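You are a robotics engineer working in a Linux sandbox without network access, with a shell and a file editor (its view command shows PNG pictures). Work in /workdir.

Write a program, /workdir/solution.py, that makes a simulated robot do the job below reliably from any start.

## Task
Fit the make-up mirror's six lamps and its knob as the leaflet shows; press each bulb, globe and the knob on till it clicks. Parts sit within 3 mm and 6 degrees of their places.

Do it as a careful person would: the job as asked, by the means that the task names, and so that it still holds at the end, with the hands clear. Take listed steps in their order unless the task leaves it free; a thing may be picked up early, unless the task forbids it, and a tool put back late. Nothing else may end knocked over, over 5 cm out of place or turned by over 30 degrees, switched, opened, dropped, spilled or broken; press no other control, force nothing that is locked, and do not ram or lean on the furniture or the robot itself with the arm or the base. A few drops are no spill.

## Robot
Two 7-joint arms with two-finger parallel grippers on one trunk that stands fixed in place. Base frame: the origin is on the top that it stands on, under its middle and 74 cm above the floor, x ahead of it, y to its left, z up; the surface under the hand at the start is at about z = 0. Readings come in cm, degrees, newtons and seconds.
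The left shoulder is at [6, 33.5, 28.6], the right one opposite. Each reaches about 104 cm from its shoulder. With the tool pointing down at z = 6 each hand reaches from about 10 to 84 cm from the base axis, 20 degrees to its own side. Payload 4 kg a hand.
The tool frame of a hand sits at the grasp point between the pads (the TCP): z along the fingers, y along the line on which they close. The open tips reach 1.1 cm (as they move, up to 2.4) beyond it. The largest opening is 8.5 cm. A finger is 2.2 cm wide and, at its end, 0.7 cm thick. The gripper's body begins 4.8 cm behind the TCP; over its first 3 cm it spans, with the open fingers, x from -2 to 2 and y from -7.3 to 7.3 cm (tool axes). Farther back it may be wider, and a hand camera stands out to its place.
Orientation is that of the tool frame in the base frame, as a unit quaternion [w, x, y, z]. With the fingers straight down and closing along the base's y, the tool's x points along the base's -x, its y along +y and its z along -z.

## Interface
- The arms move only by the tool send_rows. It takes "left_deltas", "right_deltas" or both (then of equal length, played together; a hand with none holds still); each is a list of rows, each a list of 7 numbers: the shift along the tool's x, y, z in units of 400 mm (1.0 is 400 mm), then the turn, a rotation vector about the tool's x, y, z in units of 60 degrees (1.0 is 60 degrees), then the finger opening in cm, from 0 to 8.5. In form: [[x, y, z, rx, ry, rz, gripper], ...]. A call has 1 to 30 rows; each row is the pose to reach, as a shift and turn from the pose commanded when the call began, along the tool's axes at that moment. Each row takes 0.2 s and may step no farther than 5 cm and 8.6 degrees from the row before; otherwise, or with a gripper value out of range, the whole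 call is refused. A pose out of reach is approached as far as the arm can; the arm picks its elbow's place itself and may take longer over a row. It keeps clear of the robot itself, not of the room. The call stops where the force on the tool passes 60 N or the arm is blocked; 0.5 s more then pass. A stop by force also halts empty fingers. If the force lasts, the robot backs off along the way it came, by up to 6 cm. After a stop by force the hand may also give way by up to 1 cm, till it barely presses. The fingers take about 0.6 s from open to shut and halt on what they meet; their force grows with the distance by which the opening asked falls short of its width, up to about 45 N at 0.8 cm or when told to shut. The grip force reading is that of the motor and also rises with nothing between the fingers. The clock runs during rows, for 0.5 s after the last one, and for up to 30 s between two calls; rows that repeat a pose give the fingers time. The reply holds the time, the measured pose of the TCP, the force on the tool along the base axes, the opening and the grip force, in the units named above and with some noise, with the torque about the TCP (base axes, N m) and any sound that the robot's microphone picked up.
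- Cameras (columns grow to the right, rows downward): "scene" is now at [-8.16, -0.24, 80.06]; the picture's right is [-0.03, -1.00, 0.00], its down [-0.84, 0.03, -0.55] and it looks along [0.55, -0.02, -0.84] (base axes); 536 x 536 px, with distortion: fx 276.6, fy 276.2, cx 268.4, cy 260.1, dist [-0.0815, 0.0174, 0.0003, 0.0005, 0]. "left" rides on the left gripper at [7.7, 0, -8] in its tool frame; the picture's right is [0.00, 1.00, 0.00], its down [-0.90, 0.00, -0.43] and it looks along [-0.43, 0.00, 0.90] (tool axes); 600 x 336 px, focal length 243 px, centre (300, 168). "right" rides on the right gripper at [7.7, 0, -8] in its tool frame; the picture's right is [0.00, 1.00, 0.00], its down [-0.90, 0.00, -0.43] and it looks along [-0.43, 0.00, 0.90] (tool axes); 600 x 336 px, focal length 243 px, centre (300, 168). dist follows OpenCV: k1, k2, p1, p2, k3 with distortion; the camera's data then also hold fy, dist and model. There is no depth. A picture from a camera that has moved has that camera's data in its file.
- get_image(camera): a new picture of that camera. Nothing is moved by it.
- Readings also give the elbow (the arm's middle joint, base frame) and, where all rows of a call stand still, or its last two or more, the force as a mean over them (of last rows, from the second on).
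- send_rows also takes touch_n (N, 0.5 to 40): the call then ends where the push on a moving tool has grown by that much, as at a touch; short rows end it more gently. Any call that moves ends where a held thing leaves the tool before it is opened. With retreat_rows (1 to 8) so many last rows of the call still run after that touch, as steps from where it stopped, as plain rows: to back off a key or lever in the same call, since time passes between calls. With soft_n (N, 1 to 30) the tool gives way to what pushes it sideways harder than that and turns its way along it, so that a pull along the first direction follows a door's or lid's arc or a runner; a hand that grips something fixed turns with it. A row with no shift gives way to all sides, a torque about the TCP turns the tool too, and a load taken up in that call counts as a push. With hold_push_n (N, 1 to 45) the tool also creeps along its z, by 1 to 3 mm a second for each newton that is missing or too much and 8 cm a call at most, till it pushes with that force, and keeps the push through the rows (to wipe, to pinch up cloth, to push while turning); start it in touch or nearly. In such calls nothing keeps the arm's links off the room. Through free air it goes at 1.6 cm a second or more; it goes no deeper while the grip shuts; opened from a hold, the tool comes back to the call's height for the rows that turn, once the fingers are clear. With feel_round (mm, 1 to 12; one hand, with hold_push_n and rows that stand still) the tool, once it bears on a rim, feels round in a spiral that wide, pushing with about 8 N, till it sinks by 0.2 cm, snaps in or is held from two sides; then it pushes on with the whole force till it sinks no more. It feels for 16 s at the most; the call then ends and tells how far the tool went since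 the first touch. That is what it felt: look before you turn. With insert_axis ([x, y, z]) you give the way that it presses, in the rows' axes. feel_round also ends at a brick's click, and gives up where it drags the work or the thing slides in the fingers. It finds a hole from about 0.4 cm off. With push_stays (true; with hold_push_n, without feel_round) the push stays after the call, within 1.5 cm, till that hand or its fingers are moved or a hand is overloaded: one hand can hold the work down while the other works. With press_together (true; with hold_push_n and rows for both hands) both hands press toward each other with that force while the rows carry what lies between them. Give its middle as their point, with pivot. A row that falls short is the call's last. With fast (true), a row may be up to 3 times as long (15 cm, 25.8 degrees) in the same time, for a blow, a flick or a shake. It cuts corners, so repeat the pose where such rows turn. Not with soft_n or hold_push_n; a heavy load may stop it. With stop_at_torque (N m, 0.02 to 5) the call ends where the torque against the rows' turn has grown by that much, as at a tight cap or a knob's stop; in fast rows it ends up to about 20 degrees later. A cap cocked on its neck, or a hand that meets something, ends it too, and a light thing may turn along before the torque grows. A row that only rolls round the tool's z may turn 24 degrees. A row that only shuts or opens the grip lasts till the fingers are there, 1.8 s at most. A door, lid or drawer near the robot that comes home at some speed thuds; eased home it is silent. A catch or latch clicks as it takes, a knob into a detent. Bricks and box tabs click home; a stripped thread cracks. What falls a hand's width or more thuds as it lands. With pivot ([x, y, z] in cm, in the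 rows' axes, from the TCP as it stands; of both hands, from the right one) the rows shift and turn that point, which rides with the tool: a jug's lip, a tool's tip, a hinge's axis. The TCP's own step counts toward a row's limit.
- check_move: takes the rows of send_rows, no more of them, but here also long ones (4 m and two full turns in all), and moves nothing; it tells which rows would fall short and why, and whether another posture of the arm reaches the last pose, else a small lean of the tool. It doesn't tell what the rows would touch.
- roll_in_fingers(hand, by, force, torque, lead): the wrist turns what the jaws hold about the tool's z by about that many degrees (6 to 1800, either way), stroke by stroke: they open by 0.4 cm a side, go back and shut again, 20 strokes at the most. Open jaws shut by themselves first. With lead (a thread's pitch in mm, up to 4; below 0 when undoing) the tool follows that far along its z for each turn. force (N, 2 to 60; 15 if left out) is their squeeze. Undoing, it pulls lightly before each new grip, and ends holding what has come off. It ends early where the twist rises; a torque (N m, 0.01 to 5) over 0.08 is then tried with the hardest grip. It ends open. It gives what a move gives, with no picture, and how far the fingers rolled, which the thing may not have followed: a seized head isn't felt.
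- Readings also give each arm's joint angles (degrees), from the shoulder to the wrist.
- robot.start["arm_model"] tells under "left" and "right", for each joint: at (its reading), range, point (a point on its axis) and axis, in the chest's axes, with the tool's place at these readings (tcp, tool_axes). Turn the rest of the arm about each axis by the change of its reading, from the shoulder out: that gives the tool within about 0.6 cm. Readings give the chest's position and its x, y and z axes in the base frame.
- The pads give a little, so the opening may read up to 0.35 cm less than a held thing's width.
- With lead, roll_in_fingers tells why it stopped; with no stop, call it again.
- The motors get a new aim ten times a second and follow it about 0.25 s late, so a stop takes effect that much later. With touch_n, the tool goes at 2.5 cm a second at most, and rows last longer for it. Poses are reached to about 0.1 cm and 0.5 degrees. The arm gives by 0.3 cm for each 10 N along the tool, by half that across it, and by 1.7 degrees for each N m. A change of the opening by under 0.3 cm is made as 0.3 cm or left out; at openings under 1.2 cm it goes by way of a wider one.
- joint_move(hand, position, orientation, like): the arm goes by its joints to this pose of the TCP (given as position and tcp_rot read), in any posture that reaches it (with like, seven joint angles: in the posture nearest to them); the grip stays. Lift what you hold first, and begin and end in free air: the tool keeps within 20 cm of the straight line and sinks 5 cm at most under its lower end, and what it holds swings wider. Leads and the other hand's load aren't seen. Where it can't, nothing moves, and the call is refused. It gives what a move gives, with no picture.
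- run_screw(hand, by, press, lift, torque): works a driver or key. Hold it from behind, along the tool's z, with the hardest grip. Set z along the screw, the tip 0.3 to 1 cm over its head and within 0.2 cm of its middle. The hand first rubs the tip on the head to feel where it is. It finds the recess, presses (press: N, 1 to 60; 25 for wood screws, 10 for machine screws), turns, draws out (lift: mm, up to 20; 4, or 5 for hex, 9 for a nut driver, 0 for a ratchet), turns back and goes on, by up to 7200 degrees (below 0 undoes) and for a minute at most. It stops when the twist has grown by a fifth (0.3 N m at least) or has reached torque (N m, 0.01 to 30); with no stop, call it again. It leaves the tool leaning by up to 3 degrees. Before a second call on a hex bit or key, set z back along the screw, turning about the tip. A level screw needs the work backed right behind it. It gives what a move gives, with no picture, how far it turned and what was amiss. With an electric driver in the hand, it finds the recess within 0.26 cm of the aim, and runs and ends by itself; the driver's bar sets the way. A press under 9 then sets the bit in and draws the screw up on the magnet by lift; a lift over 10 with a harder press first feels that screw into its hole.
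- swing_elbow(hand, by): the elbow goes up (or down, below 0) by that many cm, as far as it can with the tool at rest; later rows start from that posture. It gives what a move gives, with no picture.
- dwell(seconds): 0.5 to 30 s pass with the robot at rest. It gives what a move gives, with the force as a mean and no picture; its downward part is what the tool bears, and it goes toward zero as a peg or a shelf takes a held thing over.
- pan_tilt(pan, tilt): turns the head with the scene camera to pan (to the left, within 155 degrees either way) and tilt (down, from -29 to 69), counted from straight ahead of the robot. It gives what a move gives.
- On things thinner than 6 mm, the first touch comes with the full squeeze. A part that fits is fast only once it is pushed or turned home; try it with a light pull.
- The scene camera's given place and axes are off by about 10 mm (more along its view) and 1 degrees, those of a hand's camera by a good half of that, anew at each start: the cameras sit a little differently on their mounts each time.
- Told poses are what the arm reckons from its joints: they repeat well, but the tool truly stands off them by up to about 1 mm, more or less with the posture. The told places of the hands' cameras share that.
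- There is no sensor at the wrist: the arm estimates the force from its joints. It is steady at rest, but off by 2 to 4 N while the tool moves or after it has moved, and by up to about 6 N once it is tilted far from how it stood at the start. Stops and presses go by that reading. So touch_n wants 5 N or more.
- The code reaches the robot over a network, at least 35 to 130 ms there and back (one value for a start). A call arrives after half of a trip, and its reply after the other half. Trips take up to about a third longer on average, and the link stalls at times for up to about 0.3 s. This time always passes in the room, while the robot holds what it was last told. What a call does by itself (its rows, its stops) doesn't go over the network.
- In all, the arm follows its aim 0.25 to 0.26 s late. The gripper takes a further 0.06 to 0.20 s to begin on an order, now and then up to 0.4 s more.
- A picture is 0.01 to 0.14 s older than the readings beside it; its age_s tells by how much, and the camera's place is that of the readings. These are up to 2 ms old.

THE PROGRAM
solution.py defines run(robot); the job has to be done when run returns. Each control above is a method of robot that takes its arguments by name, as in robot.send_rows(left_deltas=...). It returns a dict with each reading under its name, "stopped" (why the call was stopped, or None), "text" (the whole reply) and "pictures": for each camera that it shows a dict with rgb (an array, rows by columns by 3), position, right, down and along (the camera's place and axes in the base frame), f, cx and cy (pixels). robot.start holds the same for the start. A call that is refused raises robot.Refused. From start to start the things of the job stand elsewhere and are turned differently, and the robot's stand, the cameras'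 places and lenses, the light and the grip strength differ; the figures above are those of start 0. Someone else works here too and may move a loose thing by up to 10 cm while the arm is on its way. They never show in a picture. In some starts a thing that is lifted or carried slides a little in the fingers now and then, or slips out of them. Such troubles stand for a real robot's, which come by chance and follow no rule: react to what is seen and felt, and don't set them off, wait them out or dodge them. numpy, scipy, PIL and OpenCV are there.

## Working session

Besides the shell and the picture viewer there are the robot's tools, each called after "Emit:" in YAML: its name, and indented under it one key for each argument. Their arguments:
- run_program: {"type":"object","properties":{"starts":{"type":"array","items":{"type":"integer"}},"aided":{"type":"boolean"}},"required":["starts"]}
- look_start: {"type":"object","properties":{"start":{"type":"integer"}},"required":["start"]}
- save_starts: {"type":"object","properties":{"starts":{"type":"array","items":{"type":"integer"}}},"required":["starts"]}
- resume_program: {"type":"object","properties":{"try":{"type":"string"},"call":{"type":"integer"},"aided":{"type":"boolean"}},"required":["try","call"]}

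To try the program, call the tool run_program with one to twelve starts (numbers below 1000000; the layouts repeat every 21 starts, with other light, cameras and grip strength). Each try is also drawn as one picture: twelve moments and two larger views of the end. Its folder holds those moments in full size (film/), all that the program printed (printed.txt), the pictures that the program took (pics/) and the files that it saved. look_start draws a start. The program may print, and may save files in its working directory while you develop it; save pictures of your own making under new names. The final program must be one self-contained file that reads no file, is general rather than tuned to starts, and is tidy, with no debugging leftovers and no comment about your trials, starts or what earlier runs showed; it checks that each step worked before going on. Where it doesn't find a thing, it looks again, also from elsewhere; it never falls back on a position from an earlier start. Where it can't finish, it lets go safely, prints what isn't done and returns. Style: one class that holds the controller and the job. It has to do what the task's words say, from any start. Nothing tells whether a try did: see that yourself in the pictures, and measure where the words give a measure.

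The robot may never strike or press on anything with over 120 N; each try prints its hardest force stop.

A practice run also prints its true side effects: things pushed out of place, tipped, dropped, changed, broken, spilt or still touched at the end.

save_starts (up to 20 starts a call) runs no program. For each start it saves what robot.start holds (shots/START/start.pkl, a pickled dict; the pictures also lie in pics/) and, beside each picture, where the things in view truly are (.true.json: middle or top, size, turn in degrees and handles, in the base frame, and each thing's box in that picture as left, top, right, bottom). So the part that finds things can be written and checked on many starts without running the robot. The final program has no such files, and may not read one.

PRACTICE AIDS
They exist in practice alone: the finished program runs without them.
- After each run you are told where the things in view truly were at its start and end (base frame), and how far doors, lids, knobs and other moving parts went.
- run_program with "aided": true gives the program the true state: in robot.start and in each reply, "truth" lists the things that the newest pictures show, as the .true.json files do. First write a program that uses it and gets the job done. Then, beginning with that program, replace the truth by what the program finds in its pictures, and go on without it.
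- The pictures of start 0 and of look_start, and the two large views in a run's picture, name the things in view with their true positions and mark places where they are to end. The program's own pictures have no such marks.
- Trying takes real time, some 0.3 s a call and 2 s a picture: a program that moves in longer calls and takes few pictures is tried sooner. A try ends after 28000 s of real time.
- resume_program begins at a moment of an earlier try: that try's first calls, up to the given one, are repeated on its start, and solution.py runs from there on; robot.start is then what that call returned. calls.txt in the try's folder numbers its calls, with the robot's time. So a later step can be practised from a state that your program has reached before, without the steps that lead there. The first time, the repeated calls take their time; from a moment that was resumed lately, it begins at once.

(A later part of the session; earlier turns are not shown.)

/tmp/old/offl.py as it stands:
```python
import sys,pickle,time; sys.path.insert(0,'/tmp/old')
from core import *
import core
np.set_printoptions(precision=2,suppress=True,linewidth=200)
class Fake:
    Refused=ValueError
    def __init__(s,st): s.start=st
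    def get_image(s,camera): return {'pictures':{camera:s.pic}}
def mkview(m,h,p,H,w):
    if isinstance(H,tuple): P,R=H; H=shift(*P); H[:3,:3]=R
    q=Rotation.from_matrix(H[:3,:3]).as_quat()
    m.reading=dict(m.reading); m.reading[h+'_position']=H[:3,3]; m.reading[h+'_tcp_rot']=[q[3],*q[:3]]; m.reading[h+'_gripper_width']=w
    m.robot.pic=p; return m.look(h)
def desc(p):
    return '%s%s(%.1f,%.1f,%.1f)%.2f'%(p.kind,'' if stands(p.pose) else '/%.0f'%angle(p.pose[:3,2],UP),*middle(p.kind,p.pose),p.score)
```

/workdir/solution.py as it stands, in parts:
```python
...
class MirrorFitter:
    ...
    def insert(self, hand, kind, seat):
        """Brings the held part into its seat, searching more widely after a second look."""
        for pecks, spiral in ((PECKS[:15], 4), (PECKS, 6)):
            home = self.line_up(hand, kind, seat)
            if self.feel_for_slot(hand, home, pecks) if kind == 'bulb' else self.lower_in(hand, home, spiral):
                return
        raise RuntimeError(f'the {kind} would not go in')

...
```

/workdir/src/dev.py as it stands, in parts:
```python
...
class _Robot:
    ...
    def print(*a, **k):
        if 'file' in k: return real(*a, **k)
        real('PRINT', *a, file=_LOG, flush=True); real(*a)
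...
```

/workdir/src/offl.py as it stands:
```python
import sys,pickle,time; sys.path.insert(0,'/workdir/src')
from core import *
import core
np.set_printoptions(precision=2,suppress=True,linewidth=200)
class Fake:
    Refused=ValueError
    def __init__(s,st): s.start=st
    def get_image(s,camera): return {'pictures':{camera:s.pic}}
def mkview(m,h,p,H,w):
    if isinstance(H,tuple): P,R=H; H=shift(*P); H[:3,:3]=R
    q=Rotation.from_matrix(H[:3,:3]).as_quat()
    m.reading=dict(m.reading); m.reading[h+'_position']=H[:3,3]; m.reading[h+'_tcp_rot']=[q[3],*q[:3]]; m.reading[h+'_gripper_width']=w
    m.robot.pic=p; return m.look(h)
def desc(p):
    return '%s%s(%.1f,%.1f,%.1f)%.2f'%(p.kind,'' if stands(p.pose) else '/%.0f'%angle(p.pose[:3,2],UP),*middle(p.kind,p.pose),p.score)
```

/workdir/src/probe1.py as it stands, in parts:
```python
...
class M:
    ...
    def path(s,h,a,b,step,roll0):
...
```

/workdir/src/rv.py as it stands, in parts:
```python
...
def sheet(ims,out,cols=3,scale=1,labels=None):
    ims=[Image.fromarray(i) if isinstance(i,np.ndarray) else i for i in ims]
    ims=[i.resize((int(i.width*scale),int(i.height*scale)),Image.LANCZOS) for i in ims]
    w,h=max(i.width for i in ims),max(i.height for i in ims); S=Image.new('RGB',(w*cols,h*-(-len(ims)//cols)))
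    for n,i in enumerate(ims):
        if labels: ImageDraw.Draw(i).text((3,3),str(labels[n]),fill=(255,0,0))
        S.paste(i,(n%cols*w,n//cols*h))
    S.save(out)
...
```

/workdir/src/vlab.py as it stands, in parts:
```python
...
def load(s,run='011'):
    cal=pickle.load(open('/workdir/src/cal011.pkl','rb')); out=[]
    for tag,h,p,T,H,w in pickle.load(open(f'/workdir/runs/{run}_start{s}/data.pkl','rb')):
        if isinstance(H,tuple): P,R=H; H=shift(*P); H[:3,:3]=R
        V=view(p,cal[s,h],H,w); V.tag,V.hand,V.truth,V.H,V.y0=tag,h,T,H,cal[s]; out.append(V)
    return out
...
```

View /workdir/v/s.png

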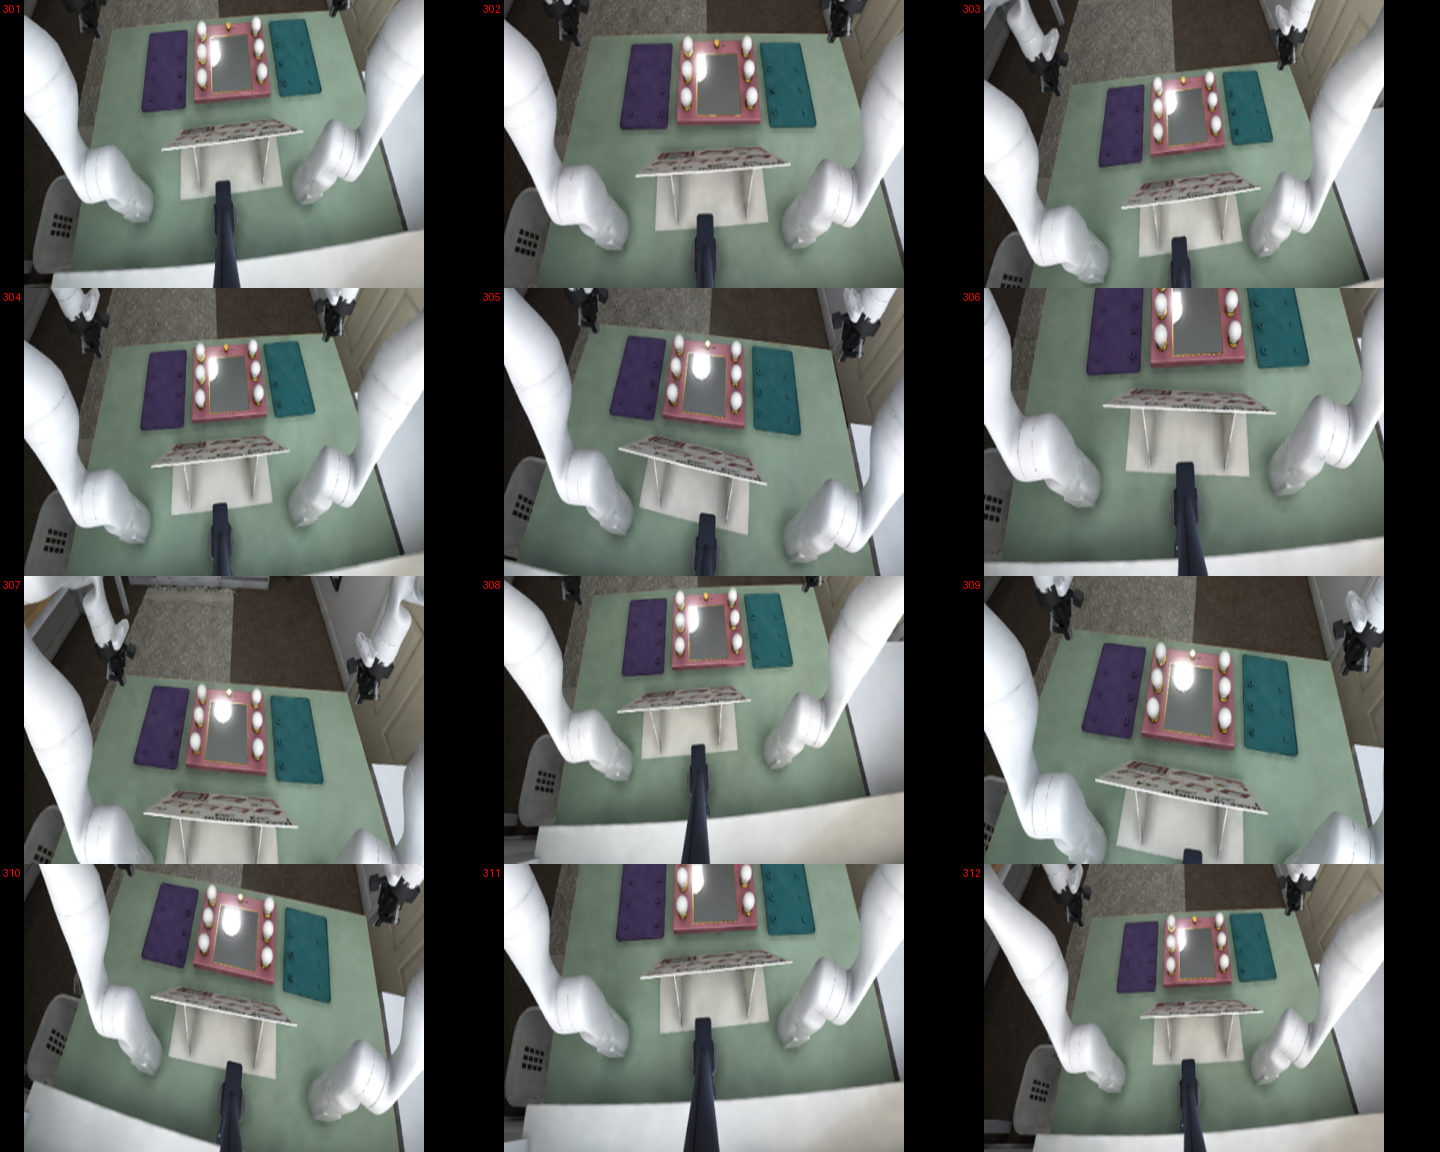

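View /workdir/v/t.png

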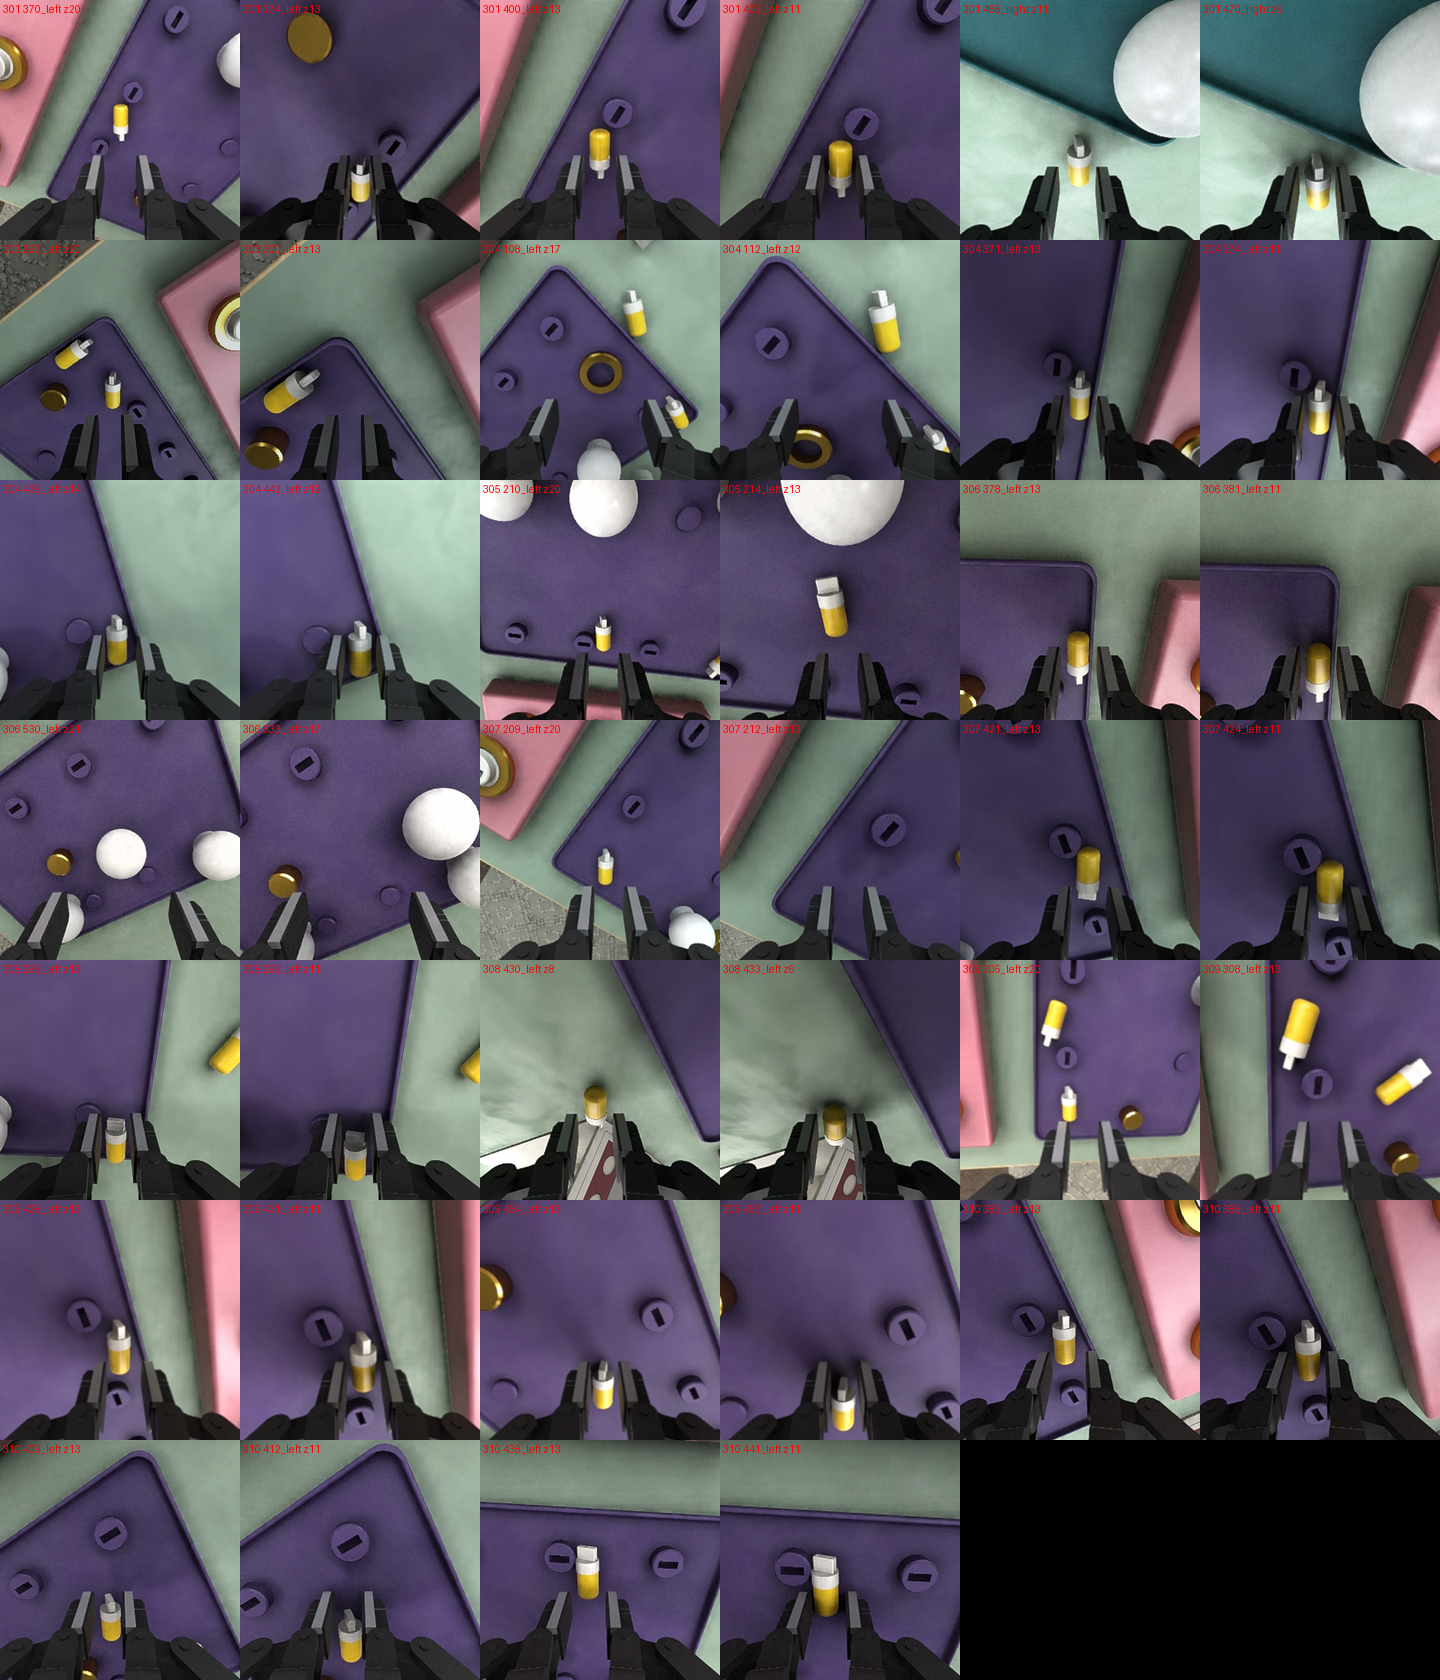

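```bash
cd /workdir && cat > /tmp/e3.py <<'E'
import sys,glob,json,os; sys.path.insert(0,'/workdir/src')
from rv import *
fs=sorted([f for f in glob.glob('runs/032_start301/pics/*.json') if not os.path.basename(f).startswith('000')],key=lambda f:int(os.path.basename(f).split('_')[0]))
J=[json.load(open(f)) for f in fs]; key=[k for k in J[0] if 'pos' in k][0]; z=[j[key][2] for j in J]
print([(os.path.basename(f)[:-5],round(h)) for f,h in zip(fs,z)][16:28])
i=[i for i in range(19,len(z)-1) if z[i+1]>28 and z[i]<26][0]
sheet([Image.open(fs[j][:-4]+'png').convert('RGB') for j in (i-1,i)],'/workdir/v/s.png',2,0.8,[os.path.basename(fs[j]) for j in (i-1,i)])
E
python3 /tmp/e3.py; cmp solution.py runs/032_start301/solution.py && echo unchanged
```

```text
[('050_left', 33), ('053_left', 33), ('055_left', 33), ('058_left', 17), ('062_left', 12), ('065_right', 33), ('068_right', 33), ('070_right', 33), ('072_right', 33), ('076_left', 33), ('078_left', 33), ('080_left', 33)]
unchanged
```

View /workdir/v/s.png

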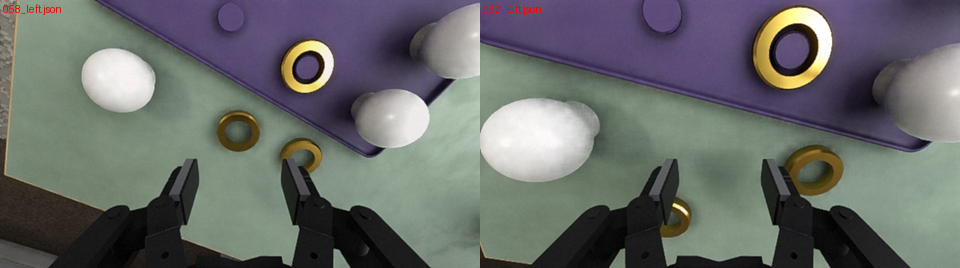

